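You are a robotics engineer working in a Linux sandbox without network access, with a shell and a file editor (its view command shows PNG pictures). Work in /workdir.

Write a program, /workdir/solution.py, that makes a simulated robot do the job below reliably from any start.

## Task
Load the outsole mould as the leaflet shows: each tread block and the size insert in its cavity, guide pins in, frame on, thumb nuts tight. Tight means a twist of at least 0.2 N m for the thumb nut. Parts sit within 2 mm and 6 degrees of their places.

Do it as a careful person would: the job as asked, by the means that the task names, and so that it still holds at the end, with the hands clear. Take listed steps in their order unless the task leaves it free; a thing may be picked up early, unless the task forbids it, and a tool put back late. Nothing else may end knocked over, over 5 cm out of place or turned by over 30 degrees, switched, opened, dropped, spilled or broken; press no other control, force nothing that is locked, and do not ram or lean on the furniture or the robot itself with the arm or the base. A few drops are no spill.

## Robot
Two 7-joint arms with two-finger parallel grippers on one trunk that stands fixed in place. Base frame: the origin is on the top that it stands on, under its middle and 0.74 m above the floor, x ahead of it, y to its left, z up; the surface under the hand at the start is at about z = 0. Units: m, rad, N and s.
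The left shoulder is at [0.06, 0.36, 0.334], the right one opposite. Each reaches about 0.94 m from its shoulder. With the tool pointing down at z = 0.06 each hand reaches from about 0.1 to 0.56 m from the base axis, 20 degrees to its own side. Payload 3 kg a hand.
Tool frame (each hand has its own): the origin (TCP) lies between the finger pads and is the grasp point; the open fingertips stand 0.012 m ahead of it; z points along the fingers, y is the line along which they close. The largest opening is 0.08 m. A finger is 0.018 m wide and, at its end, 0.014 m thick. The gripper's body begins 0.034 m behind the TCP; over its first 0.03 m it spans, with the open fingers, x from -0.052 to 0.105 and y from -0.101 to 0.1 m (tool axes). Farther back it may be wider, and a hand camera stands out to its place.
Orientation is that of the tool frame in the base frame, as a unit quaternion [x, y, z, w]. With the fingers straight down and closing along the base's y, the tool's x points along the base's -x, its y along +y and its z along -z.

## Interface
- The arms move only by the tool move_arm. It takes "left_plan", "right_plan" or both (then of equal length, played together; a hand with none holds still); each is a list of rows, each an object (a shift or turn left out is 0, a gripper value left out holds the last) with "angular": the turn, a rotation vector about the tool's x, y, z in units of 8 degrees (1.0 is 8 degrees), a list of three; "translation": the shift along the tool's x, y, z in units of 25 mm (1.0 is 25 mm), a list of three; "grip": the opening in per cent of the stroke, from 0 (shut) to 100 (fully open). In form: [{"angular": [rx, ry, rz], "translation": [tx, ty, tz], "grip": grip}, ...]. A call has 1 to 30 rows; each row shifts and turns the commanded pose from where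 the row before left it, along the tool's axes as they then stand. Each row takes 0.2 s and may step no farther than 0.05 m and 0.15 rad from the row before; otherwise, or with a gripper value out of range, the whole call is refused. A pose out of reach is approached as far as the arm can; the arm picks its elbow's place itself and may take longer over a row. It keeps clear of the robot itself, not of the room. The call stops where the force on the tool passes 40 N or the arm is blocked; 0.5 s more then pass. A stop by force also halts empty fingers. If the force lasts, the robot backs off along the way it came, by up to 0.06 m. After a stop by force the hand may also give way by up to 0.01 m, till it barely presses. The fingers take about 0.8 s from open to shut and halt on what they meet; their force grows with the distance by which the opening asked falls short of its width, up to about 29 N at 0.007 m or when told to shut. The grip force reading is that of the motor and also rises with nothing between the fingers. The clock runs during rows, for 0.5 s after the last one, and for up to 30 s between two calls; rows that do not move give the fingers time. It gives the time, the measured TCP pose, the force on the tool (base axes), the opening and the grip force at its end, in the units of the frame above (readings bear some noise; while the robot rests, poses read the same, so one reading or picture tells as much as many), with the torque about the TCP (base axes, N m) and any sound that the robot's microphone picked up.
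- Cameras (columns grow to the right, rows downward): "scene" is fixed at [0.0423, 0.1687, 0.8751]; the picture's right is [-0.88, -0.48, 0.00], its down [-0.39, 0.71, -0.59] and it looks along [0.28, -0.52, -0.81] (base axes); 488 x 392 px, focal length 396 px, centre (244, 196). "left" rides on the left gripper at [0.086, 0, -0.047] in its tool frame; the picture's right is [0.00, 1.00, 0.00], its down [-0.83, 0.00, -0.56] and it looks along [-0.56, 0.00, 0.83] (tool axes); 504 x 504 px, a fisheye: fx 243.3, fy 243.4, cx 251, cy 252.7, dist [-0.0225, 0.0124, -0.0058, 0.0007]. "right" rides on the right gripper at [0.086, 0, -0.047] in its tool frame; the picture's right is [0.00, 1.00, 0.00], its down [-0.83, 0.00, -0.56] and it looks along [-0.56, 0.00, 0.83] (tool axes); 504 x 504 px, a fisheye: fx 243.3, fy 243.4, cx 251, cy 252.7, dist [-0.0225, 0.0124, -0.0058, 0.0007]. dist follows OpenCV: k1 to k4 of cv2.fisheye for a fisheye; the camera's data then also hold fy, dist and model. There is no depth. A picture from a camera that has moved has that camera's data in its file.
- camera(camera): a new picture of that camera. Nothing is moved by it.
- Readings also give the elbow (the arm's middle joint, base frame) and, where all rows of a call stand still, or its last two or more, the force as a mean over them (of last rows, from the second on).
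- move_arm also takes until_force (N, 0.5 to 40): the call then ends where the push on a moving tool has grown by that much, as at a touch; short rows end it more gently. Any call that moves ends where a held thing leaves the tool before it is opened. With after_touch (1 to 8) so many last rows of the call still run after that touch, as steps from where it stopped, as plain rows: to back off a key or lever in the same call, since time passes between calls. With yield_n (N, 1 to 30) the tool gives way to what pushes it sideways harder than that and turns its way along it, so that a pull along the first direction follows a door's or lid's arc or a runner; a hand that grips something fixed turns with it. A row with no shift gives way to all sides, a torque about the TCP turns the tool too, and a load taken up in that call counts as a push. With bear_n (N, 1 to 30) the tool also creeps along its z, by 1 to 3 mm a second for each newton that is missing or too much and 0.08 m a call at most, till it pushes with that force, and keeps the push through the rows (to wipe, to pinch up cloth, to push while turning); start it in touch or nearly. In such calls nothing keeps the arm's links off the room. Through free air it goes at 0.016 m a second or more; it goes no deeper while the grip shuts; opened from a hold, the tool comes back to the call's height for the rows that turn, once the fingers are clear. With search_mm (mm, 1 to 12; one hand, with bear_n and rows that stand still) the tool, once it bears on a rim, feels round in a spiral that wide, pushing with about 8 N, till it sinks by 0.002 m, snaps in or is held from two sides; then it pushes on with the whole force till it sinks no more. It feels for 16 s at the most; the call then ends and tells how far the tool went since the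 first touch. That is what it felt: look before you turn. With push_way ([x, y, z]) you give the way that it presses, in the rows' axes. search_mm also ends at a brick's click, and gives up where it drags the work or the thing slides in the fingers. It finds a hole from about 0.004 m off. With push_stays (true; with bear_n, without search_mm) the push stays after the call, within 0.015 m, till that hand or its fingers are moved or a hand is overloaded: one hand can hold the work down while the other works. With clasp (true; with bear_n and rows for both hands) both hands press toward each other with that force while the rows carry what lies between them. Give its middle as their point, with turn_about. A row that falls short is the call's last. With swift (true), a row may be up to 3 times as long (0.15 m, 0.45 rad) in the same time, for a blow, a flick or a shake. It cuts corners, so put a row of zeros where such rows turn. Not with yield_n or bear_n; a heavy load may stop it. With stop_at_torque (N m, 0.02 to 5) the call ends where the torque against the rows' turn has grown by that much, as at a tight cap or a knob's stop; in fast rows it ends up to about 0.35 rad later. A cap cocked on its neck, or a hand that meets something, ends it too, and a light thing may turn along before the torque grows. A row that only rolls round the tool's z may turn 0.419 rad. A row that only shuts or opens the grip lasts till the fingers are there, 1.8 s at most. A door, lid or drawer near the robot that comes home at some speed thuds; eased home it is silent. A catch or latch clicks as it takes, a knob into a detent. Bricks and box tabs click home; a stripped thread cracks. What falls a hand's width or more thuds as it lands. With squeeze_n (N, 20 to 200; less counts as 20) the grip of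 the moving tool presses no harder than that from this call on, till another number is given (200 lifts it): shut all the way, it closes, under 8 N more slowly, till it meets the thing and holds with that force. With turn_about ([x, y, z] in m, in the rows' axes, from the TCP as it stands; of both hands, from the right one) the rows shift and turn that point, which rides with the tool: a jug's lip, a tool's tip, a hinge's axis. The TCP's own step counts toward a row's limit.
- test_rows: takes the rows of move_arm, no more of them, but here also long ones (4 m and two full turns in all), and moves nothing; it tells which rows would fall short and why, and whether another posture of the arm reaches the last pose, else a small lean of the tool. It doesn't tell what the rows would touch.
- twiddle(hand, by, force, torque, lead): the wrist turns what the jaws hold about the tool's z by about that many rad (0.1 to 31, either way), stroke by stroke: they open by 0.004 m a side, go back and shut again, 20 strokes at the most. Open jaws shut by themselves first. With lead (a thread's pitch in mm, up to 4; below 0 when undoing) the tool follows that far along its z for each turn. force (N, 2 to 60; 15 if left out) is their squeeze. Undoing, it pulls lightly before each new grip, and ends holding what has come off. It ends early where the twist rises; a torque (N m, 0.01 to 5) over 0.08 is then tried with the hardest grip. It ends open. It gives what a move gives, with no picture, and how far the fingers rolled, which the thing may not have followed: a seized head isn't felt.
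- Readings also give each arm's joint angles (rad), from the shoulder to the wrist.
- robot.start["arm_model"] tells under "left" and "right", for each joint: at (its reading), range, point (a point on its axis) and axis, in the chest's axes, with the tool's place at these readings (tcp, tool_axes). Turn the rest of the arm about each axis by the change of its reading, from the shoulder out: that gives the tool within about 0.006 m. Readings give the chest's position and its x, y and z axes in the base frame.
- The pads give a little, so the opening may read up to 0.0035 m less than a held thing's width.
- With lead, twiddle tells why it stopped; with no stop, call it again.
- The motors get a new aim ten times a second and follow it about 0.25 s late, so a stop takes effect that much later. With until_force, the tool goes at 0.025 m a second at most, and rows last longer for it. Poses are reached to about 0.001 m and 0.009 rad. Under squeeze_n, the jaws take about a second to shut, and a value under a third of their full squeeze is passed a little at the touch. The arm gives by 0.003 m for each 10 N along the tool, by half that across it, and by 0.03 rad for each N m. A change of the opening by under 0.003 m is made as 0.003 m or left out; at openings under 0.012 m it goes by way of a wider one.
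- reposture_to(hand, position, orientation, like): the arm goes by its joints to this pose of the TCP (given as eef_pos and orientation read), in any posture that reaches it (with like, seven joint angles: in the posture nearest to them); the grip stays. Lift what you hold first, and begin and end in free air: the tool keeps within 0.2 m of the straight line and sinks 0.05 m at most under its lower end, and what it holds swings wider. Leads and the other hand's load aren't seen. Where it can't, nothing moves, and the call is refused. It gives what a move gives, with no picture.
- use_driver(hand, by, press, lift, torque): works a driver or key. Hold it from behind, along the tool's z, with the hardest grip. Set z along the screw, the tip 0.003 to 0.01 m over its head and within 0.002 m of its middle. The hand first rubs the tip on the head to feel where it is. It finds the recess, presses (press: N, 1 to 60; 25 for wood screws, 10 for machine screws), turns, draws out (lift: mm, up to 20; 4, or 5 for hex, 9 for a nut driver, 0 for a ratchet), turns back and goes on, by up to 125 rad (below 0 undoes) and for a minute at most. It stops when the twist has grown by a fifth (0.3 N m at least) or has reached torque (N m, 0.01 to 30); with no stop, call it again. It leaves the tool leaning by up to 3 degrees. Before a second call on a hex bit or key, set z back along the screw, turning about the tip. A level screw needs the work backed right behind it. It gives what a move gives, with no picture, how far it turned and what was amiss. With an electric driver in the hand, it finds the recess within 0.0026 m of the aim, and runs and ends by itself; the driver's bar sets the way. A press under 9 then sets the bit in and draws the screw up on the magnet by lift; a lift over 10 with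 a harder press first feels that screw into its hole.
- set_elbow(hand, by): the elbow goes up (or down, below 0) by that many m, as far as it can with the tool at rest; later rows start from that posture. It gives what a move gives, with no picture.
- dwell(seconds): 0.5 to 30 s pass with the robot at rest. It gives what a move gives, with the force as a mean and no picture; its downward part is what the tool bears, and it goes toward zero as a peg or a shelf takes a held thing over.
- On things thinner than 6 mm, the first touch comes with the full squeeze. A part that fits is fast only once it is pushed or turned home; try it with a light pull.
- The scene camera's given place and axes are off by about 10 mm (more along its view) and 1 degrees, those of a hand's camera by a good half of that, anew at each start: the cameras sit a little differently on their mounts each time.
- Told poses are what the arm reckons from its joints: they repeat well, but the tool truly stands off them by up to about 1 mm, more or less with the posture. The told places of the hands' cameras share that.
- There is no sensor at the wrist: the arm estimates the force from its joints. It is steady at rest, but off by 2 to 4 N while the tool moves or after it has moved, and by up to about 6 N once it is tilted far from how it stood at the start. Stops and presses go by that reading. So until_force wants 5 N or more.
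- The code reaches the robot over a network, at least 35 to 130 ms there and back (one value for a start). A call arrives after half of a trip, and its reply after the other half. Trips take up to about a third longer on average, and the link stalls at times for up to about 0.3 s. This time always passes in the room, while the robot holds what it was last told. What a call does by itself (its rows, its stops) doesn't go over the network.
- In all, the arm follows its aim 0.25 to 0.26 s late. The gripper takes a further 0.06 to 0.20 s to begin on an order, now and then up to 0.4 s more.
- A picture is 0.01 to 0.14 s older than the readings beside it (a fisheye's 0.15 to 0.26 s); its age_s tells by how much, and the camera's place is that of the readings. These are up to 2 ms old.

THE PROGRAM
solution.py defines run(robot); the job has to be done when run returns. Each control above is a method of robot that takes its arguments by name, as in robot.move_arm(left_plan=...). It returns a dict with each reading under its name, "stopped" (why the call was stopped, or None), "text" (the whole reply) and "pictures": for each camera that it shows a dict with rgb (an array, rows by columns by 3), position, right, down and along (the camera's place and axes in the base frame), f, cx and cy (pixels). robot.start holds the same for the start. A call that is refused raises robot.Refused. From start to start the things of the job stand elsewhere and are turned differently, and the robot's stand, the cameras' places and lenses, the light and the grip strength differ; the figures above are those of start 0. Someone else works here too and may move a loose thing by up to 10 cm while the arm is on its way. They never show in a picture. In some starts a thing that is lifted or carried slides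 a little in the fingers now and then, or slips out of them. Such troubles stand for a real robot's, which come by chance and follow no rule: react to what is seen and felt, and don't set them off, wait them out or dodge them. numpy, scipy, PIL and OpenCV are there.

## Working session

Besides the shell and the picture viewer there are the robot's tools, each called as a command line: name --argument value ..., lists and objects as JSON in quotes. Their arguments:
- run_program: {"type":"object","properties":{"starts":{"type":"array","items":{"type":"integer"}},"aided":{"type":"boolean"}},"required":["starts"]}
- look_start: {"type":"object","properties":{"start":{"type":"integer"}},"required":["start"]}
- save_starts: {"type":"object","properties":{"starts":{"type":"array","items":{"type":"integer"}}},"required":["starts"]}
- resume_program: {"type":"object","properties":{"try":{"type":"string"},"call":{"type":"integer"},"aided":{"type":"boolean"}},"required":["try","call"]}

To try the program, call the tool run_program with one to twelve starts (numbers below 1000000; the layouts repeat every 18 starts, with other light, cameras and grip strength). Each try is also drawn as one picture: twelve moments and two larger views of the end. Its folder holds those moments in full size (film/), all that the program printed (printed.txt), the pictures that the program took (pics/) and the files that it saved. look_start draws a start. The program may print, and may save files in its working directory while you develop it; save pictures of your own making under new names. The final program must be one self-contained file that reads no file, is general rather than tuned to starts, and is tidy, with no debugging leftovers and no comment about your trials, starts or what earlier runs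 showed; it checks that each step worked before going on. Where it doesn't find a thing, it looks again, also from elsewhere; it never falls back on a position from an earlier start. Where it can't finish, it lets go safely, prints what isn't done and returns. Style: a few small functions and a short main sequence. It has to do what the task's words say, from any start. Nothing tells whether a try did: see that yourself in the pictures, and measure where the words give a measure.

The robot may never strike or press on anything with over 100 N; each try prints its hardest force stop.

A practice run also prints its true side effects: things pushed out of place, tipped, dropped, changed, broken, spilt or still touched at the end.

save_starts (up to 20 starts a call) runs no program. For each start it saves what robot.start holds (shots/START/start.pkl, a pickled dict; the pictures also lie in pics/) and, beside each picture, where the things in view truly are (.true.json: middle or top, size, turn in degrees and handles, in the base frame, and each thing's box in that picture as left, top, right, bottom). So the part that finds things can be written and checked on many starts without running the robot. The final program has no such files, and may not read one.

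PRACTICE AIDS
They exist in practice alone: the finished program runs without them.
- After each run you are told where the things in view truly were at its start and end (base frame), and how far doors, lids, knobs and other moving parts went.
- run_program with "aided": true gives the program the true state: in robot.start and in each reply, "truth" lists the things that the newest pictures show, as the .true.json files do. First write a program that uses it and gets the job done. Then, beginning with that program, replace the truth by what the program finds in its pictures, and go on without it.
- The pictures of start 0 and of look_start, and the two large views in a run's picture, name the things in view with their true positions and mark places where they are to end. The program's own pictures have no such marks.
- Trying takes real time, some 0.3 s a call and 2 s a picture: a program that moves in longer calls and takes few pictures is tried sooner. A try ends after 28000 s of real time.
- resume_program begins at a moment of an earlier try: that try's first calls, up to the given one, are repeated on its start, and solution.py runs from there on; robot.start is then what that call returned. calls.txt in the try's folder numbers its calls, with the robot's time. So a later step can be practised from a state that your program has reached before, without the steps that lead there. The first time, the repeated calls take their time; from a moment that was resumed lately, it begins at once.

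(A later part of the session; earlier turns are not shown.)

run_program --starts '[40,58,68,65,26,23,54,61,63,28,67,71]' --aided true

```text
start 40: the program ran to its end; ended at 1367 s after 745 calls; force stops 2, the hardest at 40 N; side effects: none; picture: runs/036_start40/film.png
truly, at the start (base frame, m): orange tread block middle [0.543, -0.452, 0.01], turned 118.0 degrees; black tread block middle [0.182, -0.416, 0.01], turned -64.0 degrees; grey tread block middle [0.373, -0.444, 0.01], turned -93.0 degrees; grey tread block middle [0.293, -0.415, 0.01], turned 30.0 degrees; black tread block middle [0.12, 0.028, 0.01], turned 24.0 degrees; orange tread block middle [0.308, 0.14, 0.01], turned -152.0 degrees; black tread block middle [0.22, 0.084, 0.01], turned -102.0 degrees; black tread block middle [0.411, 0.104, 0.01], turned 0.0 degrees; orange tread block middle [0.147, -0.492, 0.01], turned 33.0 degrees; brass size insert middle [0.524, 0.172, 0.008], turned -128.0 degrees; blue mould frame middle [0.418, -0.15, 0.016], turned -90.0 degrees; guide pin middle [0.468, 0.142, 0.027], turned 90.0 degrees; guide pin middle [0.468, -0.442, 0.027], turned 90.0 degrees; thumb nut middle [0.423, -0.086, 0.013], turned 7.0 degrees; thumb nut middle [0.464, -0.323, 0.011], turned -5.0 degrees; leaflet middle [0.597, -0.15, 0.133], turned -90.0 degrees
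truly, at the end (base frame, m): orange tread block middle [0.25, -0.264, 0.024], turned -90.0 degrees; black tread block middle [0.224, -0.234, 0.024], turned -90.0 degrees; grey tread block middle [0.267, -0.232, 0.024], turned -90.0 degrees; grey tread block middle [0.223, -0.198, 0.024], turned -90.0 degrees; black tread block middle [0.267, -0.199, 0.024], turned -90.0 degrees; black tread block middle [0.224, -0.16, 0.024], turned -90.0 degrees; orange tread block middle [0.263, -0.161, 0.024], turned -90.0 degrees; grey tread block middle [0.228, -0.08, 0.024], turned -90.0 degrees; black tread block middle [0.261, -0.081, 0.024], turned -90.0 degrees; black tread block middle [0.227, -0.043, 0.024], turned -90.0 degrees; orange tread block middle [0.261, -0.042, 0.024], turned -90.0 degrees; brass size insert middle [0.242, -0.12, 0.022], turned -90.0 degrees; blue mould frame middle [0.246, -0.15, 0.024], turned -90.0 degrees; guide pin middle [0.296, -0.02, 0.026], turned 30.0 degrees; guide pin middle [0.195, -0.285, 0.026], turned 9.0 degrees; thumb nut middle [0.189, -0.105, 0.037], turned 116.0 degrees
end call 740 t 1358
Not done: nothing
 real 2094 s, in calls 1719 s

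start 58: the program ran to its end; ended at 1278 s after 703 calls; force stops 0; side effects: none; picture: runs/036_start58/film.png
truly, at the start (base frame, m): orange tread block middle [0.543, -0.452, 0.01], turned 118.0 degrees; black tread block middle [0.182, -0.416, 0.01], turned -64.0 degrees; grey tread block middle [0.373, -0.444, 0.01], turned -93.0 degrees; grey tread block middle [0.293, -0.415, 0.01], turned 30.0 degrees; black tread block middle [0.1, -0.072, 0.01], turned -79.0 degrees; black tread block middle [0.12, 0.028, 0.01], turned 24.0 degrees; orange tread block middle [0.308, 0.14, 0.01], turned -152.0 degrees; grey tread block middle [0.092, -0.203, 0.01], turned -7.0 degrees; black tread block middle [0.22, 0.084, 0.01], turned -102.0 degrees; black tread block middle [0.411, 0.104, 0.01], turned 0.0 degrees; brass size insert middle [0.524, 0.172, 0.008], turned -128.0 degrees; blue mould frame middle [0.418, -0.15, 0.016], turned -90.0 degrees; guide pin middle [0.468, 0.142, 0.027], turned 90.0 degrees; guide pin middle [0.468, -0.442, 0.027], turned 90.0 degrees; thumb nut middle [0.423, -0.086, 0.013], turned 7.0 degrees; thumb nut middle [0.464, -0.323, 0.011], turned -5.0 degrees
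truly, at the end (base frame, m): orange tread block middle [0.249, -0.264, 0.024], turned -90.0 degrees; black tread block middle [0.225, -0.234, 0.024], turned -90.0 degrees; grey tread block middle [0.267, -0.233, 0.024], turned -90.0 degrees; grey tread block middle [0.223, -0.198, 0.024], turned -90.0 degrees; black tread block middle [0.267, -0.199, 0.024], turned -90.0 degrees; black tread block middle [0.225, -0.16, 0.024], turned -90.0 degrees; orange tread block middle [0.264, -0.16, 0.024], turned -90.0 degrees; grey tread block middle [0.229, -0.08, 0.024], turned -90.0 degrees; black tread block middle [0.26, -0.08, 0.024], turned -90.0 degrees; black tread block middle [0.227, -0.043, 0.024], turned -91.0 degrees; orange tread block middle [0.261, -0.042, 0.024], turned -90.0 degrees; brass size insert middle [0.242, -0.12, 0.022], turned -90.0 degrees; blue mould frame middle [0.245, -0.15, 0.024], turned -90.0 degrees; guide pin middle [0.296, -0.02, 0.026], turned 151.0 degrees; guide pin middle [0.195, -0.285, 0.026], turned 130.0 degrees; thumb nut middle [0.189, -0.105, 0.037], turned 158.0 degrees
end call 698 t 1268
Not done: nothing
 real 1942 s, in calls 1581 s

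start 68: the program ran to its end; ended at 1455 s after 881 calls; force stops 0; side effects: none; picture: runs/036_start68/film.png
truly, at the start (base frame, m): orange tread block middle [0.589, -0.705, 0.01], turned -120.0 degrees; black tread block middle [0.143, -0.511, 0.01], turned 171.0 degrees; grey tread block middle [0.354, -0.651, 0.01], turned -121.0 degrees; grey tread block middle [0.356, -0.578, 0.01], turned 134.0 degrees; black tread block middle [0.261, -0.059, 0.01], turned -176.0 degrees; black tread block middle [0.111, -0.014, 0.01], turned -101.0 degrees; orange tread block middle [0.176, -0.079, 0.01], turned -176.0 degrees; grey tread block middle [0.54, -0.614, 0.01], turned 145.0 degrees; black tread block middle [0.288, -0.126, 0.01], turned 96.0 degrees; black tread block middle [0.358, -0.116, 0.01], turned 148.0 degrees; orange tread block middle [0.111, -0.66, 0.01], turned 115.0 degrees; brass size insert middle [0.126, -0.139, 0.008], turned 5.0 degrees; blue mould frame middle [0.418, -0.35, 0.016], turned -90.0 degrees; guide pin middle [0.468, -0.058, 0.027], turned 90.0 degrees; guide pin middle [0.468, -0.642, 0.027], turned 90.0 degrees; thumb nut middle [0.392, -0.158, 0.009], turned -20.0 degrees
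truly, at the end (base frame, m): orange tread block middle [0.25, -0.464, 0.024], turned -90.0 degrees; black tread block middle [0.225, -0.434, 0.024], turned -90.0 degrees; grey tread block middle [0.267, -0.433, 0.024], turned -90.0 degrees; grey tread block middle [0.223, -0.398, 0.024], turned -90.0 degrees; black tread block middle [0.268, -0.399, 0.024], turned -90.0 degrees; black tread block middle [0.225, -0.36, 0.024], turned -90.0 degrees; orange tread block middle [0.264, -0.36, 0.024], turned -90.0 degrees; grey tread block middle [0.229, -0.279, 0.024], turned -90.0 degrees; black tread block middle [0.261, -0.281, 0.024], turned -90.0 degrees; black tread block middle [0.227, -0.243, 0.024], turned -90.0 degrees; orange tread block middle [0.261, -0.242, 0.024], turned -91.0 degrees; brass size insert middle [0.242, -0.32, 0.022], turned -90.0 degrees; blue mould frame middle [0.245, -0.351, 0.024], turned -90.0 degrees; guide pin middle [0.296, -0.22, 0.026], turned 10.0 degrees; guide pin middle [0.195, -0.485, 0.026], turned 129.0 degrees; thumb nut middle [0.301, -0.345, 0.037], turned 97.0 degrees
end call 876 t 1447
Not done: nothing
 real 2122 s, in calls 1881 s

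start 65: the program ran to its end; ended at 1748 s after 1090 calls; force stops 0; side effects: none; picture: runs/036_start65/film.png
truly, at the start (base frame, m): orange tread block middle [0.399, -0.566, 0.01], turned -151.0 degrees; black tread block middle [0.389, -0.679, 0.01], turned 118.0 degrees; grey tread block middle [0.031, -0.576, 0.01], turned 179.0 degrees; grey tread block middle [0.169, -0.564, 0.01], turned -98.0 degrees; black tread block middle [0.211, -0.059, 0.01], turned -12.0 degrees; black tread block middle [0.207, -0.142, 0.01], turned -112.0 degrees; orange tread block middle [0.086, -0.227, 0.01], turned 13.0 degrees; grey tread block middle [0.219, -0.654, 0.01], turned -48.0 degrees; black tread block middle [0.292, -0.041, 0.01], turned -116.0 degrees; orange tread block middle [0.288, -0.587, 0.01], turned -79.0 degrees; brass size insert middle [0.564, -0.06, 0.008], turned 17.0 degrees; blue mould frame middle [0.418, -0.35, 0.016], turned -90.0 degrees; guide pin middle [0.468, -0.058, 0.027], turned 90.0 degrees; guide pin middle [0.468, -0.642, 0.027], turned 90.0 degrees; thumb nut middle [0.227, -0.245, 0.027], turned 42.0 degrees; thumb nut middle [0.191, -0.526, 0.009], turned -157.0 degrees
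truly, at the end (base frame, m): orange tread block middle [0.399, -0.566, 0.01], turned -151.0 degrees; black tread block middle [0.389, -0.679, 0.01], turned 118.0 degrees; grey tread block middle [0.031, -0.576, 0.01], turned 179.0 degrees; grey tread block middle [0.169, -0.564, 0.01], turned -98.0 degrees; black tread block middle [0.211, -0.059, 0.01], turned -12.0 degrees; black tread block middle [0.207, -0.142, 0.01], turned -112.0 degrees; orange tread block middle [0.086, -0.227, 0.01], turned 13.0 degrees; grey tread block middle [0.219, -0.654, 0.01], turned -48.0 degrees; black tread block middle [0.074, -0.083, 0.01], turned 18.0 degrees; black tread block middle [0.292, -0.041, 0.01], turned -116.0 degrees; orange tread block middle [0.288, -0.587, 0.01], turned -79.0 degrees; brass size insert middle [0.372, -0.115, 0.008], turned 90.0 degrees; blue mould frame middle [0.418, -0.35, 0.016], turned -90.0 degrees; guide pin middle [0.468, -0.058, 0.027], turned 90.0 degrees; guide pin middle [0.468, -0.642, 0.027], turned 90.0 degrees; thumb nut middle [0.289, -0.144, 0.013], turned 0.0 degrees
end call 1085 t 1739
Not done: size insert, far heel block, far breast block, near heel block, near breast block, far waist block, far ball block, near waist block, near ball block, far front block, near front block, toe block, heel guide pin, toe guide pin, frame, far thumb nut, near thumb nut
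 real 2550 s, in calls 2261 s

start 26: the program ran to its end; ended at 1102 s after 622 calls; force stops 3, the hardest at 40 N; side effects: none; picture: runs/036_start26/film.png
truly, at the start (base frame, m): orange tread block middle [0.107, -0.041, 0.01], turned 26.0 degrees; black tread block middle [0.591, -0.377, 0.01], turned 104.0 degrees; grey tread block middle [0.111, -0.162, 0.01], turned -172.0 degrees; grey tread block middle [0.35, -0.391, 0.01], turned 173.0 degrees; black tread block middle [0.277, 0.246, 0.01], turned 17.0 degrees; black tread block middle [0.203, 0.155, 0.01], turned -83.0 degrees; orange tread block middle [0.57, 0.251, 0.01], turned 175.0 degrees; grey tread block middle [0.448, -0.429, 0.01], turned -128.0 degrees; black tread block middle [0.097, 0.038, 0.01], turned -67.0 degrees; black tread block middle [0.023, 0.162, 0.01], turned 130.0 degrees; orange tread block middle [0.333, -0.256, 0.01], turned -109.0 degrees; brass size insert middle [0.36, 0.277, 0.008], turned 19.0 degrees; blue mould frame middle [0.418, -0.05, 0.016], turned -90.0 degrees; guide pin middle [0.468, 0.242, 0.027], turned 90.0 degrees; guide pin middle [0.468, -0.342, 0.027], turned 90.0 degrees; thumb nut middle [0.206, 0.125, 0.01], turned 146.0 degrees
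truly, at the end (base frame, m): orange tread block middle [0.25, -0.164, 0.024], turned -90.0 degrees; black tread block middle [0.225, -0.133, 0.024], turned -90.0 degrees; grey tread block middle [0.267, -0.132, 0.024], turned -90.0 degrees; grey tread block middle [0.223, -0.098, 0.024], turned -90.0 degrees; black tread block middle [0.267, -0.099, 0.024], turned -90.0 degrees; black tread block middle [0.224, -0.06, 0.024], turned -90.0 degrees; orange tread block middle [0.264, -0.061, 0.024], turned -90.0 degrees; grey tread block middle [0.229, 0.02, 0.024], turned -90.0 degrees; black tread block middle [0.261, 0.019, 0.024], turned -90.0 degrees; black tread block middle [0.227, 0.057, 0.024], turned -90.0 degrees; orange tread block middle [0.261, 0.058, 0.024], turned -90.0 degrees; brass size insert middle [0.242, -0.02, 0.022], turned -90.0 degrees; blue mould frame middle [0.246, -0.051, 0.024], turned -90.0 degrees; guide pin middle [0.296, 0.08, 0.026], turned -131.0 degrees; guide pin middle [0.195, -0.185, 0.026], turned 30.0 degrees; thumb nut middle [0.189, -0.005, 0.037], turned -125.0 degrees
end call 618 t 1094
Not done: nothing
 real 1666 s, in calls 1425 s

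start 23: the program ran to its end; ended at 1132 s after 644 calls; force stops 1, the hardest at 40 N; side effects: none; picture: runs/036_start23/film.png
truly, at the start (base frame, m): orange tread block middle [0.385, -0.406, 0.01], turned 63.0 degrees; black tread block middle [0.266, -0.252, 0.01], turned 74.0 degrees; grey tread block middle [0.09, -0.019, 0.01], turned 160.0 degrees; grey tread block middle [0.083, -0.094, 0.01], turned 47.0 degrees; black tread block middle [0.041, 0.18, 0.01], turned 20.0 degrees; black tread block middle [0.306, 0.185, 0.01], turned -63.0 degrees; orange tread block middle [0.191, 0.189, 0.01], turned 6.0 degrees; grey tread block middle [0.361, -0.31, 0.01], turned 150.0 degrees; black tread block middle [0.156, 0.267, 0.01], turned -100.0 degrees; black tread block middle [0.386, 0.169, 0.01], turned 67.0 degrees; orange tread block middle [0.164, -0.265, 0.01], turned 167.0 degrees; brass size insert middle [0.333, 0.274, 0.008], turned 63.0 degrees; blue mould frame middle [0.405, -0.045, 0.016], turned -89.0 degrees; guide pin middle [0.468, 0.242, 0.027], turned 90.0 degrees; guide pin middle [0.468, -0.342, 0.027], turned 90.0 degrees; thumb nut middle [0.276, 0.182, 0.012], turned -63.0 degrees
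truly, at the end (base frame, m): orange tread block middle [0.249, -0.164, 0.024], turned -90.0 degrees; black tread block middle [0.225, -0.133, 0.024], turned -90.0 degrees; grey tread block middle [0.267, -0.132, 0.024], turned -90.0 degrees; grey tread block middle [0.223, -0.097, 0.024], turned -90.0 degrees; black tread block middle [0.267, -0.099, 0.024], turned -90.0 degrees; black tread block middle [0.224, -0.06, 0.024], turned -90.0 degrees; orange tread block middle [0.263, -0.061, 0.024], turned -90.0 degrees; grey tread block middle [0.228, 0.02, 0.024], turned -90.0 degrees; black tread block middle [0.261, 0.019, 0.024], turned -91.0 degrees; black tread block middle [0.227, 0.057, 0.024], turned -90.0 degrees; orange tread block middle [0.26, 0.058, 0.024], turned -90.0 degrees; brass size insert middle [0.242, -0.02, 0.022], turned -90.0 degrees; blue mould frame middle [0.245, -0.049, 0.024], turned -90.0 degrees; guide pin middle [0.296, 0.08, 0.026], turned -132.0 degrees; guide pin middle [0.195, -0.185, 0.026], turned -51.0 degrees; thumb nut middle [0.189, -0.005, 0.037], turned 40.0 degrees
end call 640 t 1125
Not done: nothing
 real 1738 s, in calls 1510 s

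start 54: the program ran to its end; ended at 1343 s after 774 calls; force stops 0; side effects: none; picture: runs/036_start54/film.png
truly, at the start (base frame, m): orange tread block middle [0.38, -0.573, 0.01], turned 76.0 degrees; grey tread block middle [0.197, -0.658, 0.01], turned 34.0 degrees; grey tread block middle [0.343, -0.686, 0.01], turned 33.0 degrees; black tread block middle [0.241, -0.119, 0.01], turned 176.0 degrees; black tread block middle [0.143, -0.068, 0.01], turned -166.0 degrees; orange tread block middle [0.529, -0.017, 0.01], turned -140.0 degrees; black tread block middle [0.115, -0.148, 0.01], turned -99.0 degrees; black tread block middle [0.374, -0.107, 0.01], turned -118.0 degrees; orange tread block middle [0.571, -0.644, 0.01], turned 82.0 degrees; brass size insert middle [0.312, -0.09, 0.008], turned -124.0 degrees; blue mould frame middle [0.418, -0.35, 0.016], turned -90.0 degrees; guide pin middle [0.468, -0.058, 0.027], turned 90.0 degrees; guide pin middle [0.468, -0.642, 0.027], turned 90.0 degrees; thumb nut middle [0.181, -0.147, 0.009], turned -23.0 degrees; thumb nut middle [0.293, -0.675, 0.013], turned 90.0 degrees; leaflet middle [0.599, -0.377, 0.133], turned -91.0 degrees
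truly, at the end (base frame, m): orange tread block middle [0.251, -0.464, 0.024], turned -90.0 degrees; black tread block middle [0.225, -0.433, 0.024], turned -90.0 degrees; grey tread block middle [0.268, -0.432, 0.024], turned -90.0 degrees; grey tread block middle [0.224, -0.398, 0.024], turned -90.0 degrees; black tread block middle [0.267, -0.399, 0.024], turned -90.0 degrees; black tread block middle [0.224, -0.36, 0.024], turned -90.0 degrees; orange tread block middle [0.264, -0.36, 0.024], turned -90.0 degrees; grey tread block middle [0.229, -0.28, 0.024], turned -90.0 degrees; black tread block middle [0.26, -0.281, 0.024], turned -90.0 degrees; black tread block middle [0.227, -0.243, 0.024], turned -90.0 degrees; orange tread block middle [0.261, -0.243, 0.024], turned -90.0 degrees; brass size insert middle [0.242, -0.32, 0.022], turned -90.0 degrees; blue mould frame middle [0.246, -0.35, 0.024], turned -90.0 degrees; guide pin middle [0.296, -0.22, 0.026], turned -27.0 degrees; guide pin middle [0.195, -0.485, 0.026], turned 150.0 degrees; thumb nut middle [0.301, -0.345, 0.037], turned -40.0 degrees
end call 769 t 1334
Not done: nothing
 real 1945 s, in calls 1732 s

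start 61: the program ran to its end; ended at 1046 s after 601 calls; force stops 1, the hardest at 40 N; side effects: none; picture: runs/036_start61/film.png
truly, at the start (base frame, m): orange tread block middle [0.515, -0.381, 0.01], turned 149.0 degrees; black tread block middle [0.364, -0.346, 0.01], turned 133.0 degrees; grey tread block middle [0.228, -0.333, 0.01], turned -101.0 degrees; grey tread block middle [0.053, -0.133, 0.01], turned 60.0 degrees; black tread block middle [0.305, 0.236, 0.01], turned -86.0 degrees; black tread block middle [0.228, 0.167, 0.01], turned -150.0 degrees; orange tread block middle [0.131, 0.225, 0.01], turned -114.0 degrees; grey tread block middle [0.294, -0.375, 0.01], turned 98.0 degrees; black tread block middle [0.091, 0.054, 0.01], turned -54.0 degrees; black tread block middle [0.394, 0.271, 0.01], turned -60.0 degrees; orange tread block middle [0.292, -0.267, 0.01], turned 163.0 degrees; brass size insert middle [0.103, -0.04, 0.008], turned 131.0 degrees; blue mould frame middle [0.412, -0.049, 0.016], turned -91.0 degrees; guide pin middle [0.468, 0.242, 0.027], turned 90.0 degrees; guide pin middle [0.468, -0.342, 0.027], turned 90.0 degrees; thumb nut middle [0.388, 0.154, 0.009], turned 173.0 degrees
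truly, at the end (base frame, m): orange tread block middle [0.249, -0.164, 0.024], turned -90.0 degrees; black tread block middle [0.225, -0.134, 0.024], turned -90.0 degrees; grey tread block middle [0.267, -0.133, 0.024], turned -90.0 degrees; grey tread block middle [0.224, -0.098, 0.024], turned -90.0 degrees; black tread block middle [0.267, -0.099, 0.024], turned -90.0 degrees; black tread block middle [0.224, -0.06, 0.024], turned -90.0 degrees; orange tread block middle [0.263, -0.061, 0.024], turned -90.0 degrees; grey tread block middle [0.228, 0.02, 0.024], turned -90.0 degrees; black tread block middle [0.26, 0.02, 0.024], turned -90.0 degrees; black tread block middle [0.226, 0.057, 0.024], turned -90.0 degrees; orange tread block middle [0.261, 0.057, 0.024], turned -90.0 degrees; brass size insert middle [0.242, -0.02, 0.022], turned -90.0 degrees; blue mould frame middle [0.246, -0.05, 0.024], turned -90.0 degrees; guide pin middle [0.296, 0.08, 0.026], turned -131.0 degrees; guide pin middle [0.195, -0.185, 0.026], turned 30.0 degrees; thumb nut middle [0.301, -0.045, 0.037], turned 177.0 degrees
end call 597 t 1038
Not done: nothing
 real 1684 s, in calls 1398 s

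start 63: the program ran to its end; ended at 1005 s after 583 calls; force stops 2, the hardest at 40 N; side effects: none; picture: runs/036_start63/film.png
truly, at the start (base frame, m): orange tread block middle [0.589, -0.321, 0.01], turned -52.0 degrees; black tread block middle [0.348, -0.257, 0.01], turned 17.0 degrees; grey tread block middle [0.098, -0.075, 0.01], turned -87.0 degrees; grey tread block middle [0.066, -0.18, 0.01], turned 29.0 degrees; black tread block middle [0.277, 0.169, 0.01], turned -89.0 degrees; black tread block middle [0.565, 0.259, 0.01], turned 44.0 degrees; orange tread block middle [0.475, 0.292, 0.01], turned 50.0 degrees; grey tread block middle [0.14, -0.243, 0.01], turned -17.0 degrees; black tread block middle [0.09, 0.123, 0.01], turned 73.0 degrees; black tread block middle [0.394, 0.284, 0.01], turned -137.0 degrees; orange tread block middle [0.327, -0.326, 0.01], turned -21.0 degrees; brass size insert middle [0.205, 0.234, 0.008], turned -74.0 degrees; blue mould frame middle [0.418, -0.05, 0.016], turned -90.0 degrees; guide pin middle [0.468, 0.242, 0.027], turned 90.0 degrees; guide pin middle [0.468, -0.342, 0.027], turned 90.0 degrees; thumb nut middle [0.183, 0.168, 0.009], turned -145.0 degrees
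truly, at the end (base frame, m): orange tread block middle [0.25, -0.164, 0.024], turned -90.0 degrees; black tread block middle [0.224, -0.134, 0.024], turned -90.0 degrees; grey tread block middle [0.266, -0.132, 0.024], turned -90.0 degrees; grey tread block middle [0.223, -0.098, 0.024], turned -90.0 degrees; black tread block middle [0.267, -0.099, 0.024], turned -90.0 degrees; black tread block middle [0.225, -0.06, 0.024], turned -90.0 degrees; orange tread block middle [0.263, -0.061, 0.024], turned -90.0 degrees; grey tread block middle [0.228, 0.02, 0.024], turned -90.0 degrees; black tread block middle [0.26, 0.019, 0.024], turned -90.0 degrees; black tread block middle [0.227, 0.057, 0.024], turned -90.0 degrees; orange tread block middle [0.26, 0.058, 0.024], turned -90.0 degrees; brass size insert middle [0.242, -0.02, 0.022], turned -90.0 degrees; blue mould frame middle [0.245, -0.051, 0.024], turned -90.0 degrees; guide pin middle [0.296, 0.08, 0.026], turned -129.0 degrees; guide pin middle [0.195, -0.185, 0.026], turned 30.0 degrees; thumb nut middle [0.301, -0.045, 0.037], turned 148.0 degrees
end call 579 t 997
Not done: nothing
 real 1497 s, in calls 1306 s

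start 28: the program ran to its end; ended at 1237 s after 687 calls; force stops 0; side effects: none; picture: runs/036_start28/film.png
truly, at the start (base frame, m): orange tread block middle [0.364, -0.491, 0.01], turned -169.0 degrees; black tread block middle [0.388, -0.61, 0.01], turned -93.0 degrees; grey tread block middle [0.297, -0.458, 0.01], turned 145.0 degrees; grey tread block middle [0.59, -0.518, 0.01], turned -17.0 degrees; black tread block middle [0.259, -0.034, 0.01], turned 50.0 degrees; grey tread block middle [0.022, -0.515, 0.01], turned 170.0 degrees; black tread block middle [0.081, -0.184, 0.01], turned -56.0 degrees; black tread block middle [0.33, 0.066, 0.01], turned -18.0 degrees; orange tread block middle [0.117, -0.481, 0.01], turned 119.0 degrees; brass size insert middle [0.101, -0.085, 0.008], turned -97.0 degrees; blue mould frame middle [0.407, -0.245, 0.016], turned -90.0 degrees; guide pin middle [0.468, 0.042, 0.027], turned 90.0 degrees; guide pin middle [0.468, -0.542, 0.027], turned 90.0 degrees; thumb nut middle [0.395, 0.029, 0.009], turned -163.0 degrees; thumb nut middle [0.518, -0.589, 0.009], turned 156.0 degrees; card tube middle [0.335, -0.683, 0.08], turned 90.0 degrees
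truly, at the end (base frame, m): orange tread block middle [0.25, -0.364, 0.024], turned -90.0 degrees; black tread block middle [0.225, -0.334, 0.024], turned -90.0 degrees; grey tread block middle [0.268, -0.332, 0.024], turned -90.0 degrees; grey tread block middle [0.223, -0.298, 0.024], turned -90.0 degrees; black tread block middle [0.268, -0.299, 0.024], turned -90.0 degrees; black tread block middle [0.224, -0.26, 0.024], turned -90.0 degrees; orange tread block middle [0.263, -0.261, 0.024], turned -90.0 degrees; grey tread block middle [0.229, -0.18, 0.024], turned -90.0 degrees; black tread block middle [0.261, -0.181, 0.024], turned -90.0 degrees; black tread block middle [0.227, -0.143, 0.024], turned -90.0 degrees; orange tread block middle [0.261, -0.143, 0.024], turned -90.0 degrees; brass size insert middle [0.242, -0.22, 0.022], turned -90.0 degrees; blue mould frame middle [0.245, -0.251, 0.024], turned -90.0 degrees; guide pin middle [0.296, -0.12, 0.026], turned -28.0 degrees; guide pin middle [0.195, -0.385, 0.026], turned 128.0 degrees; thumb nut middle [0.301, -0.245, 0.037], turned 114.0 degrees
truly, parts that move: right upper tongue turns from 0 (shut) to 75 (open) degrees: -0 at the start, -0 to -0 on the way, -0 at the end
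end call 682 t 1227
Not done: nothing
 real 1712 s, in calls 1492 s

start 67: the program ran to its end; ended at 1095 s after 602 calls; force stops 2, the hardest at 40 N; side effects: none; picture: runs/036_start67/film.png
truly, at the start (base frame, m): orange tread block middle [0.371, -0.245, 0.01], turned -97.0 degrees; black tread block middle [0.335, -0.317, 0.01], turned -177.0 degrees; grey tread block middle [0.399, -0.339, 0.01], turned -17.0 degrees; grey tread block middle [0.221, -0.296, 0.01], turned 150.0 degrees; black tread block middle [0.216, 0.239, 0.01], turned 83.0 degrees; grey tread block middle [0.568, -0.38, 0.01], turned -111.0 degrees; black tread block middle [0.411, 0.173, 0.01], turned -78.0 degrees; black tread block middle [0.293, 0.159, 0.01], turned 10.0 degrees; brass size insert middle [0.241, 0.177, 0.008], turned 7.0 degrees; blue mould frame middle [0.418, -0.05, 0.016], turned -90.0 degrees; guide pin middle [0.468, 0.242, 0.027], turned 90.0 degrees; guide pin middle [0.468, -0.342, 0.027], turned 90.0 degrees; thumb nut middle [0.323, 0.168, 0.009], turned -119.0 degrees; thumb nut middle [0.55, -0.312, 0.009], turned 97.0 degrees; leaflet middle [0.597, -0.05, 0.133], turned -90.0 degrees; card tube middle [0.335, -0.483, 0.08], turned 90.0 degrees
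truly, at the end (base frame, m): orange tread block middle [0.251, -0.164, 0.024], turned -90.0 degrees; black tread block middle [0.225, -0.133, 0.024], turned -90.0 degrees; grey tread block middle [0.267, -0.132, 0.024], turned -90.0 degrees; grey tread block middle [0.223, -0.098, 0.024], turned -90.0 degrees; black tread block middle [0.268, -0.099, 0.024], turned -90.0 degrees; black tread block middle [0.224, -0.06, 0.024], turned -90.0 degrees; orange tread block middle [0.264, -0.061, 0.024], turned -90.0 degrees; grey tread block middle [0.228, 0.02, 0.024], turned -90.0 degrees; black tread block middle [0.261, 0.019, 0.024], turned -90.0 degrees; black tread block middle [0.227, 0.057, 0.024], turned -90.0 degrees; orange tread block middle [0.26, 0.057, 0.024], turned -90.0 degrees; brass size insert middle [0.242, -0.02, 0.022], turned -90.0 degrees; blue mould frame middle [0.245, -0.05, 0.024], turned -90.0 degrees; guide pin middle [0.296, 0.08, 0.026], turned -128.0 degrees; guide pin middle [0.195, -0.185, 0.026], turned 30.0 degrees; thumb nut middle [0.189, -0.005, 0.037], turned 59.0 degrees
end call 598 t 1086
Not done: nothing
 real 1645 s, in calls 1343 s

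start 71: the program ran to its end; ended at 1462 s after 862 calls; force stops 1, the hardest at 40 N; side effects: none; picture: runs/036_start71/film.png
truly, at the start (base frame, m): orange tread block middle [0.07, -0.6, 0.01], turned 161.0 degrees; black tread block middle [0.246, -0.569, 0.01], turned -42.0 degrees; grey tread block middle [0.37, -0.586, 0.01], turned 36.0 degrees; grey tread block middle [0.297, -0.701, 0.01], turned -159.0 degrees; black tread block middle [0.1, -0.098, 0.01], turned -48.0 degrees; black tread block middle [0.303, -0.136, 0.01], turned -115.0 degrees; orange tread block middle [0.216, -0.046, 0.01], turned 105.0 degrees; grey tread block middle [0.069, -0.519, 0.01], turned 15.0 degrees; black tread block middle [0.554, -0.076, 0.01], turned 135.0 degrees; black tread block middle [0.625, -0.021, 0.01], turned -74.0 degrees; orange tread block middle [0.366, -0.659, 0.01], turned -117.0 degrees; brass size insert middle [0.321, -0.06, 0.008], turned -27.0 degrees; blue mould frame middle [0.418, -0.35, 0.016], turned -90.0 degrees; guide pin middle [0.468, -0.058, 0.027], turned 90.0 degrees; guide pin middle [0.468, -0.642, 0.027], turned 90.0 degrees; thumb nut middle [0.392, -0.157, 0.009], turned 59.0 degrees
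truly, at the end (base frame, m): orange tread block middle [0.25, -0.464, 0.024], turned -90.0 degrees; black tread block middle [0.225, -0.434, 0.024], turned -90.0 degrees; grey tread block middle [0.267, -0.432, 0.024], turned -90.0 degrees; grey tread block middle [0.224, -0.398, 0.024], turned -90.0 degrees; black tread block middle [0.267, -0.398, 0.024], turned -90.0 degrees; black tread block middle [0.225, -0.36, 0.024], turned -90.0 degrees; orange tread block middle [0.264, -0.361, 0.024], turned -90.0 degrees; grey tread block middle [0.228, -0.279, 0.024], turned -90.0 degrees; black tread block middle [0.261, -0.28, 0.024], turned -90.0 degrees; black tread block middle [0.227, -0.243, 0.024], turned -90.0 degrees; orange tread block middle [0.26, -0.242, 0.024], turned -90.0 degrees; brass size insert middle [0.242, -0.32, 0.022], turned -90.0 degrees; blue mould frame middle [0.246, -0.35, 0.024], turned -90.0 degrees; guide pin middle [0.296, -0.22, 0.026], turned -27.0 degrees; guide pin middle [0.195, -0.485, 0.026], turned 123.0 degrees; thumb nut middle [0.301, -0.345, 0.037], turned 115.0 degrees
end call 857 t 1453
Not done: nothing
 real 2126 s, in calls 1909 s
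```

```bash
cd /workdir; ls runs | tail -15; wc -l runs/036_start65/log.txt; head -c 9000 runs/036_start65/log.txt
```

```text
033_start33
033_start56
033_start70
036_start23
036_start26
036_start28
036_start40
036_start54
036_start58
036_start61
036_start63
036_start65
036_start67
036_start68
036_start71
388 runs/036_start65/log.txt
   view 0 0.89
   view 90 0.92
   view 180 0
   view -90 0.94
right 3 mount [ 1.3 -1.3  8.9 -5.1  2.7  7.4 -3.7 -0.4 -2.7] rms 0.21
mould [ 245.12 -349.97] -90.1438523779489
   view 0 0.9
   view 90 0.95
   view 180 0
   view -90 0.24
left 2 mount [-10.   -6.8  -0.9  -9.2  -4.6   8.9   3.8   0.9  -7.7] rms 0.14
mould [ 246.05 -353.82] -90.58726664649993
frame 0.94 [ -5.22 171.94  12.01   4.62  -2.23   9.25] leaflet [ -9.85 353.47   0.     0.     0.     8.93]
   noticed far front block 0.92 [ 224. -214.   10.] TRUE [ 1.  -0.8 -0. ] yaw -0 tilt 0
   noticed far ball block 0.90 [-292.  -42.   10.] TRUE [3.7 2.1 0.2] yaw 1 tilt 0
   noticed far heel block 0.90 [232.  43.  10.] TRUE [ 1.3 -0.4  0. ] yaw 1 tilt 0
   noticed near waist block 0.90 [-210.  -46.   10.] TRUE [5.1 1.4 0.1] yaw 1 tilt 0
   noticed far waist block 0.89 [-125. -161.   10.] TRUE [-0.2 -0.   0.1] yaw 0 tilt 0
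   noticed far breast block 0.87 [-269. -179.   10.] TRUE [4.3 0.3 0.1] yaw 0 tilt 0
   noticed near breast block 0.86 [299. -25.  10.] TRUE [ 1. -1. -0.] yaw -0 tilt 0
   noticed near front block 0.86 [323. 146.  10.] TRUE [ 0.1 -1.1  0.1] yaw -0 tilt 0
   noticed near heel block 0.85 [-310.   38.   10.] TRUE [4.5 3.4 0.1] yaw 0 tilt 0
   noticed near ball block 0.84 [210. -75.  10.] TRUE [ 0.3 -0.5 -0.1] yaw -1 tilt 0
   noticed size insert 0.79 [-301.  312.    8.] TRUE [ 3.2 -4.2 -0. ] yaw 1 tilt 0
   noticed toe block 0.77 [211. 156.  10.] TRUE [-0.5  0.1 -0. ] yaw -2 tilt 0
   examined far thumb nut 0.58 slant 89 [-108.5  -19.9   26.7] 3 TRUE [-0.3  0.1  0.3] yaw 142 tilt 89 call 44
   examined near thumb nut 0.77 slant 179 [172.9 -52.9   8.7] 3 TRUE none call 54
size insert call 54 t 119
   relay far thumb nut left tilt 45 28 slant 89 16 width 26 1.8 1.3 0.6 
   confirm far thumb nut 0.52 [0.1 -4.9 -2.6 | -0.3 -0.0 0.0] TRUE [5.1 1.2 0.3] yaw 142 tilt 89
size insert: it is not where it was seen
size insert call 60 t 137
   examined far thumb nut 0.48 slant 169 [-109.5  -18.2   26.6] 3 TRUE [-2.  -0.9  0.4] yaw -138 tilt 89 call 69
   relay far thumb nut left tilt 22 60 slant 169 89 width 27 0.7 0.5 1.1 
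   confirm far thumb nut 0.41 [2.1 -0.4 -0.5 | 0.0 0.0 0.1] TRUE [ 0.1 -0.4  0.4] yaw -138 tilt 89
   grip 17.9 of 26.6 [-1.0 0.0 0.2 | 0.1 0.1 -0.1]
size insert call 80 t 181
   examined far thumb nut 0.42 slant 156 [-213.2   39.1   12.1] 3 TRUE [ 1.7 -3.   0.9] yaw 87 tilt 90 call 89
   spots [[-216, 42]] call 103
   examined far thumb nut 0.77 slant 90 [-209.8   41.3   12.4] 3 TRUE [-0.5  0.4  0.6] yaw -2 tilt 90 call 110
   direct size insert left tilt 22 22 slant 0 0 width 22 0.9 0.9 0.8 
   confirm size insert 0.77 [-2.3 -0.2 -0.2 | 0.1 0.0 0.5] TRUE [ 5.4 -3.3  0.2] yaw 0 tilt 0
   grip 21.6 of 22.0 [-0.0 -0.2 -0.1 | 0.2 -0.1 0.1]
   mould 0.32 [0.1 0.4 -0.5 | 0.1 0.0 0.0]
   down 5.4 [0.8 0.7 5.4 | 0.1 -0.2 -0.0] [0.2 1.1 0.4] TRUE [-4.4 -1.2  6. ] yaw -0 tilt 0
   down 5.5 [0.9 -2.0 5.5 | 0.1 -0.2 -0.0] [1.1 1.4 0. ] TRUE [-6.4 -1.2  6. ] yaw -0 tilt 0
   down 5.5 [0.9 3.0 5.5 | 0.1 -0.2 -0.0] [ 0.4  1.6 -1.2] TRUE [-1.4 -1.2  6. ] yaw -0 tilt 0
   down 5.5 [1.6 0.2 5.5 | 0.1 -0.2 -0.0] [-0.3  3.1  0.7] TRUE [-4.4 -1.2  6. ] yaw -0 tilt 0
   down 5.5 [-0.9 0.1 5.5 | 0.1 -0.2 -0.0] [ 0.3  1.8 -1.1] TRUE [-4.4  0.8  6. ] yaw -0 tilt 0
   down 5.4 [0.6 -4.9 5.4 | 0.2 -0.2 -0.0] [-0.9  1.3 -0.5] TRUE [-9.4 -0.2  6. ] yaw -0 tilt 0
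   down 5.5 [1.1 6.1 5.5 | 0.1 -0.2 -0.0] [ 1.   1.1 -0.6] TRUE [ 1.6 -1.2  6. ] yaw -0 tilt 0
size insert: it does not go in
size insert call 149 t 316
   direct size insert left tilt 22 22 slant 0 0 width 22 0.9 0.5 0.8 
   confirm size insert 0.84 [-3.7 -0.6 -0.2 | 0.1 0.0 -0.4] TRUE [2.9 3.8 0.2] yaw 0 tilt 0
   grip 21.6 of 22.0 [0.0 -0.4 -0.3 | 0.1 -0.3 0.1]
   mould 0.29 [0.1 0.4 0.2 | 0.1 0.1 -0.1]
   down 5.6 [0.6 0.4 5.6 | -0.1 0.1 -0.1] [0.1 2.2 0. ] TRUE [-3.4 -0.2  6. ] yaw -0 tilt 0
   down 5.6 [1.1 -1.8 5.6 | -0.1 0.1 -0.1] [ 0.9  1.8 -0.8] TRUE [-5.4 -1.2  6. ] yaw -0 tilt 0
   down 5.7 [1.1 2.9 5.7 | -0.0 0.1 -0.1] [1.7 1.5 0.1] TRUE [-1.4 -1.2  6. ] yaw -0 tilt 0
   down 5.6 [2.4 -0.1 5.6 | -0.1 0.0 -0.2] [ 0.5  0.8 -1. ] TRUE [-4.4 -2.2  6. ] yaw -0 tilt 0
   down 5.3 [-0.5 0.6 5.3 | -0.1 0.1 -0.1] [ 1.1  2.  -0.4] TRUE [-3.4  0.8  6. ] yaw -0 tilt 0
   down 5.2 [0.3 -4.9 5.2 | -0.0 0.0 -0.2] [-0.7  0.9 -1.7] TRUE [-9.4 -0.2  6. ] yaw -0 tilt 0
   down 5.2 [1.3 5.8 5.2 | -0.1 0.1 -0.1] [-0.3  1.9  0.4] TRUE [ 1.6 -1.2  6. ] yaw -0 tilt 0
size insert: it does not go in
size insert call 186 t 372
   direct size insert left tilt 22 22 slant 0 0 width 22 0.9 0.5 0.8 
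   confirm size insert 0.85 [-4.3 -0.1 -0.3 | 0.1 -0.0 -0.9] TRUE [3.4 3.4 0.3] yaw 1 tilt 0
   grip 21.6 of 22.0 [-0.7 -0.6 -0.3 | -0.1 0.0 -0.1]
   mould 0.39 [0.2 0.3 -0.2 | -0.0 -0.1 0.2]
   down 5.5 [0.9 0.1 5.5 | -0.0 0.1 0.1] [1.8 1.4 1.4] TRUE [-3.4 -1.2  6. ] yaw 1 tilt 0
   down 5.4 [1.2 -2.0 5.4 | -0.0 0.1 0.1] [1.3 0.3 0.7] TRUE [-5.4 -1.2  6. ] yaw 1 tilt 0
   down 5.5 [1.3 3.1 5.5 | -0.0 0.1 0.1] [1.4 1.9 0.4] TRUE [-0.4 -1.2  6. ] yaw 1 tilt 0
   down 5.4 [2.5 0.0 5.4 | -0.0 0.1 0.1] [0.5 1.4 0.9] TRUE [-3.4 -2.2  6. ] yaw 1 tilt 0
   down 5.2 [-0.5 0.3 5.2 | -0.0 -0.0 0.2] [-0.5  0.8  0.4] TRUE [-3.4  0.8  6. ] yaw 1 tilt 0
   down 5.5 [0.9 -4.1 5.5 | -0.0 0.1 0.1] [ 0.3  0.6 -1.2] TRUE [-8.4 -1.2  6. ] yaw 1 tilt 0
   down 5.5 [0.5 5.6 5.5 | -0.0 0.1 0.1] [ 0.4  0.3 -0.5] TRUE [ 1.6 -1.2  6. ] yaw 1 tilt 0
size insert: it does not go in
size insert call 224 t 430
   direct size insert left tilt 22 22 slant 0 0 width 22 0.9 0.5 0.8 
   confirm size insert 0.81 [-3.1 -0.6 -0.2 | 0.1 0.0 -0.4] TRUE [1.9 3.2 0.2] yaw 0 tilt 0
   grip 21.6 of 22.0 [0.4 -0.3 -0.3 | -0.0 -0.1 -0.3]
   mould 0.42 [-0.1 0.1 -0.5 | 0.0 -0.1 0.1]
   down 6.5 [1.0 0.4 6.5 | 0.1 0.1 -0.2] [-0.1  1.1  0.8] TRUE [-2.4 -1.4  6.6] yaw 0 tilt 0
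   down 6.2 [1.0 -2.0 6.2 | 0.1 0.1 -0.2] [0.8 1.4 0.7] TRUE [-5.4 -0.4  6.6] yaw 0 tilt 0
   down 6.1 [1.1 3.0 6.1 | 0.1 0.2 -0.2] [-0.3  1.4  1.4] TRUE [-0.4 -1.4  6.6] yaw 0 tilt 0
   down 6.1 [2.3 0.1 6.1 | 0.1 0.2 -0.2] [-0.6  1.3  2.2] TRUE [-3.4 -2.4  6.6] yaw 0 tilt 0
   down 6.2 [-0.1 0.4 6.2 | 0.1 0.1 -0.2] [0.6 1.3 0.6] TRUE [-2.4  0.6  6.6] yaw 0 tilt 0
   down 6.2 [0.6 -4.3 6.2 | 0.1 0.2 -0.2] [-0.1  1.4  1.1] TRUE [-7.4 -0.4  6.6] yaw 0 tilt 0
   down 6.3 [0.7 5.6 6.3 | 0.1 0.1 -0.2] [-0.6  0.7 -1. ] TRUE [ 2.6 -0.4  6.6] yaw 0 tilt 0
size insert: it does not go in
size insert call 261 t 486
   direct size insert left tilt 22 22 slant 0 0 width 22 0.9 0.5 0.8 
   confirm size insert 0.82 [-4.1 0.9 -0.2 | 0.1 0.0 -0.6] TRUE [2.4 4.2 0.2] yaw 1 tilt 0
   grip 21.6 of 22.0 [0.1 -0.3 -0.2 | 0.1 -0.2 -0.0]
   mould 0.36 [0.1 0.4 -0.4 | 0.0 -0.1 0.1]
   down 5.7 [0.5 -0.6 5.7 | -0.0 0.0 -0.0] [ 0.9  0.9 -0.4] TRUE [-3.4 -0.2  6. ] yaw -0 tilt 0
   down 5.7 [1.0 -2.0 5.7 | -0.0 0.0 -0.0] [0.9 2.8 0.4] TRUE [-5.4 -1.2  6. ] yaw -0 tilt 0
   down 5.5 [0.9 2.8 5.5 | 0.1 -0.3 -0.1] [ 1.8  0.5 -0.3] TRUE [-0.4 -1.2  6. ] yaw -0 tilt 0
   down 5.6 [2.4 -0.1 5.6 | -0.0 -0.3 -0.1] [1.7 1.4 0. ] TRUE [-3.4 -2.2  6. ] yaw -0 tilt 0
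   down 5.5 [-1.1 -0.1 5.5 | -0.0 -0.3 -0.1] [-0.1 -0.3  0. ] TRUE [-3.4  0.8  6. ] yaw -0 tilt 0
   down 5.4 [1.0 -5.3 5.4 | -0.0 -0.3 -0.1] [0.5 1.2 0.9] TRUE [-8.4 -1.2  6. ] yaw -0 tilt 0
   down 5.6 [0.9 5.2 5.6 | 0.1 -0.2 -0.1] [ 1.6 -0.2  0.6] TRUE [ 1.6 -1.2  6. ] yaw -0 tilt 0
size insert: it does not go in
size insert call 298 t 542
   direct size insert left tilt 22 22 slant 0 0 width 22 0.9 0.5 0.8 
   confirm size insert 0.81 [-3.9 1.2 -0.3 | 0.0 0.0 -1.1] TRUE [3.7 4.  0.3] yaw 1 tilt 0
   grip 21.6 of 22.0 [-0.6 0.1 -0.4 | -0.3 0.1 -0.2]
   mould 0.31 [0.1 0.5 -0.3 | 0.1 0.0 0.0]
   down 5.4 [0.9 0.5 5.4 | 0.0 -0.1 0.0] [0.9 1.1 0.4] TRUE [-3.4 -1.2  6. ] yaw 1 tilt 0
   down 5.4 [0.9 -1.6 5.4 | 0.0 -0.1 0.0] [0.  0.1 2.7] TRUE [-5.4 -1.2  6. ] yaw 1 tilt 0
   down 5.5 [1.1 3.3 5.5 | 0.0 -0.1 0.0] [0.3 0.4 1.1] TRUE [-0.4 -1.2  6. ] yaw 1 tilt 0
   down 5.4 [2.7 0.6 5.4 | 0.0 -0.0 -0.0] [0.  2.7 0.1] TRUE [-3.4 -2.2  6. ] yaw 1 tilt 0
   down 5.4 [-0.6 0.9 5.4 | 0.0 -0.1 0.0] [ 0.2  1.1 -0.3] TRUE [-3.4  0.8  6. ] yaw 1 tilt 0
   down 5.5 [1.0 -4.1 5.5 | 0.0 -0.1 0.0] [2.1 1.2 0.9] TRUE [-8.4 -1.2  6. ] yaw 1 tilt 0
   down 5.5 [1.1 5.6 5.5 | 0.0 -0.1 0.0] [1.  1.7 0.9] TRUE [ 1.6 -1.2  6. ] yaw 1 tilt 0
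size insert: it does not go in
size insert call 336 t 600
   direct size insert left tilt 22 22 slant 0 0 width 22 0.9 0.5 0.8 
   confirm size insert 0.74 [-3.6 0.7 -0.2 | 0.1 -0.0 -0.8] TRUE [3.2 3.7 0.2] yaw 1 tilt 0
   grip 21.6 of 22.0 [-0.3 0.5 -0.3 | 0.2 -0.1 0.3]
   mould 0.32 [0.2 0.7 -0.2 | 0.1 0.1 0.1]
   down 5.5 [0.5 0.7 5.5 | -0.1 -0.1 -0.1] [1.3 2.2 1.6] TRUE [-3.4 -0.2  6. ] yaw -0 tilt 0
   down 5.5 [0.9 -2.0 5.5 | -0.1 -0.1 -0.1] [0.2 1.5 1. ] TRUE [-6.4 -1.2  6. ] yaw -0 tilt 0
   down 5.5 [0.3 2.8 5.5 | -0.1 -0.1 -0.1] [0.8 1.1 0.7] TRUE [-1.4 -0.2  6. ] yaw -0 tilt 0
   down 5.6 [2.5 1.0 5.6 | -0.1 0.0 -0.1] [2.4 1.4 0.4] TRUE [-3.4 -2.2  6. ] yaw -0 tilt 0
   
```

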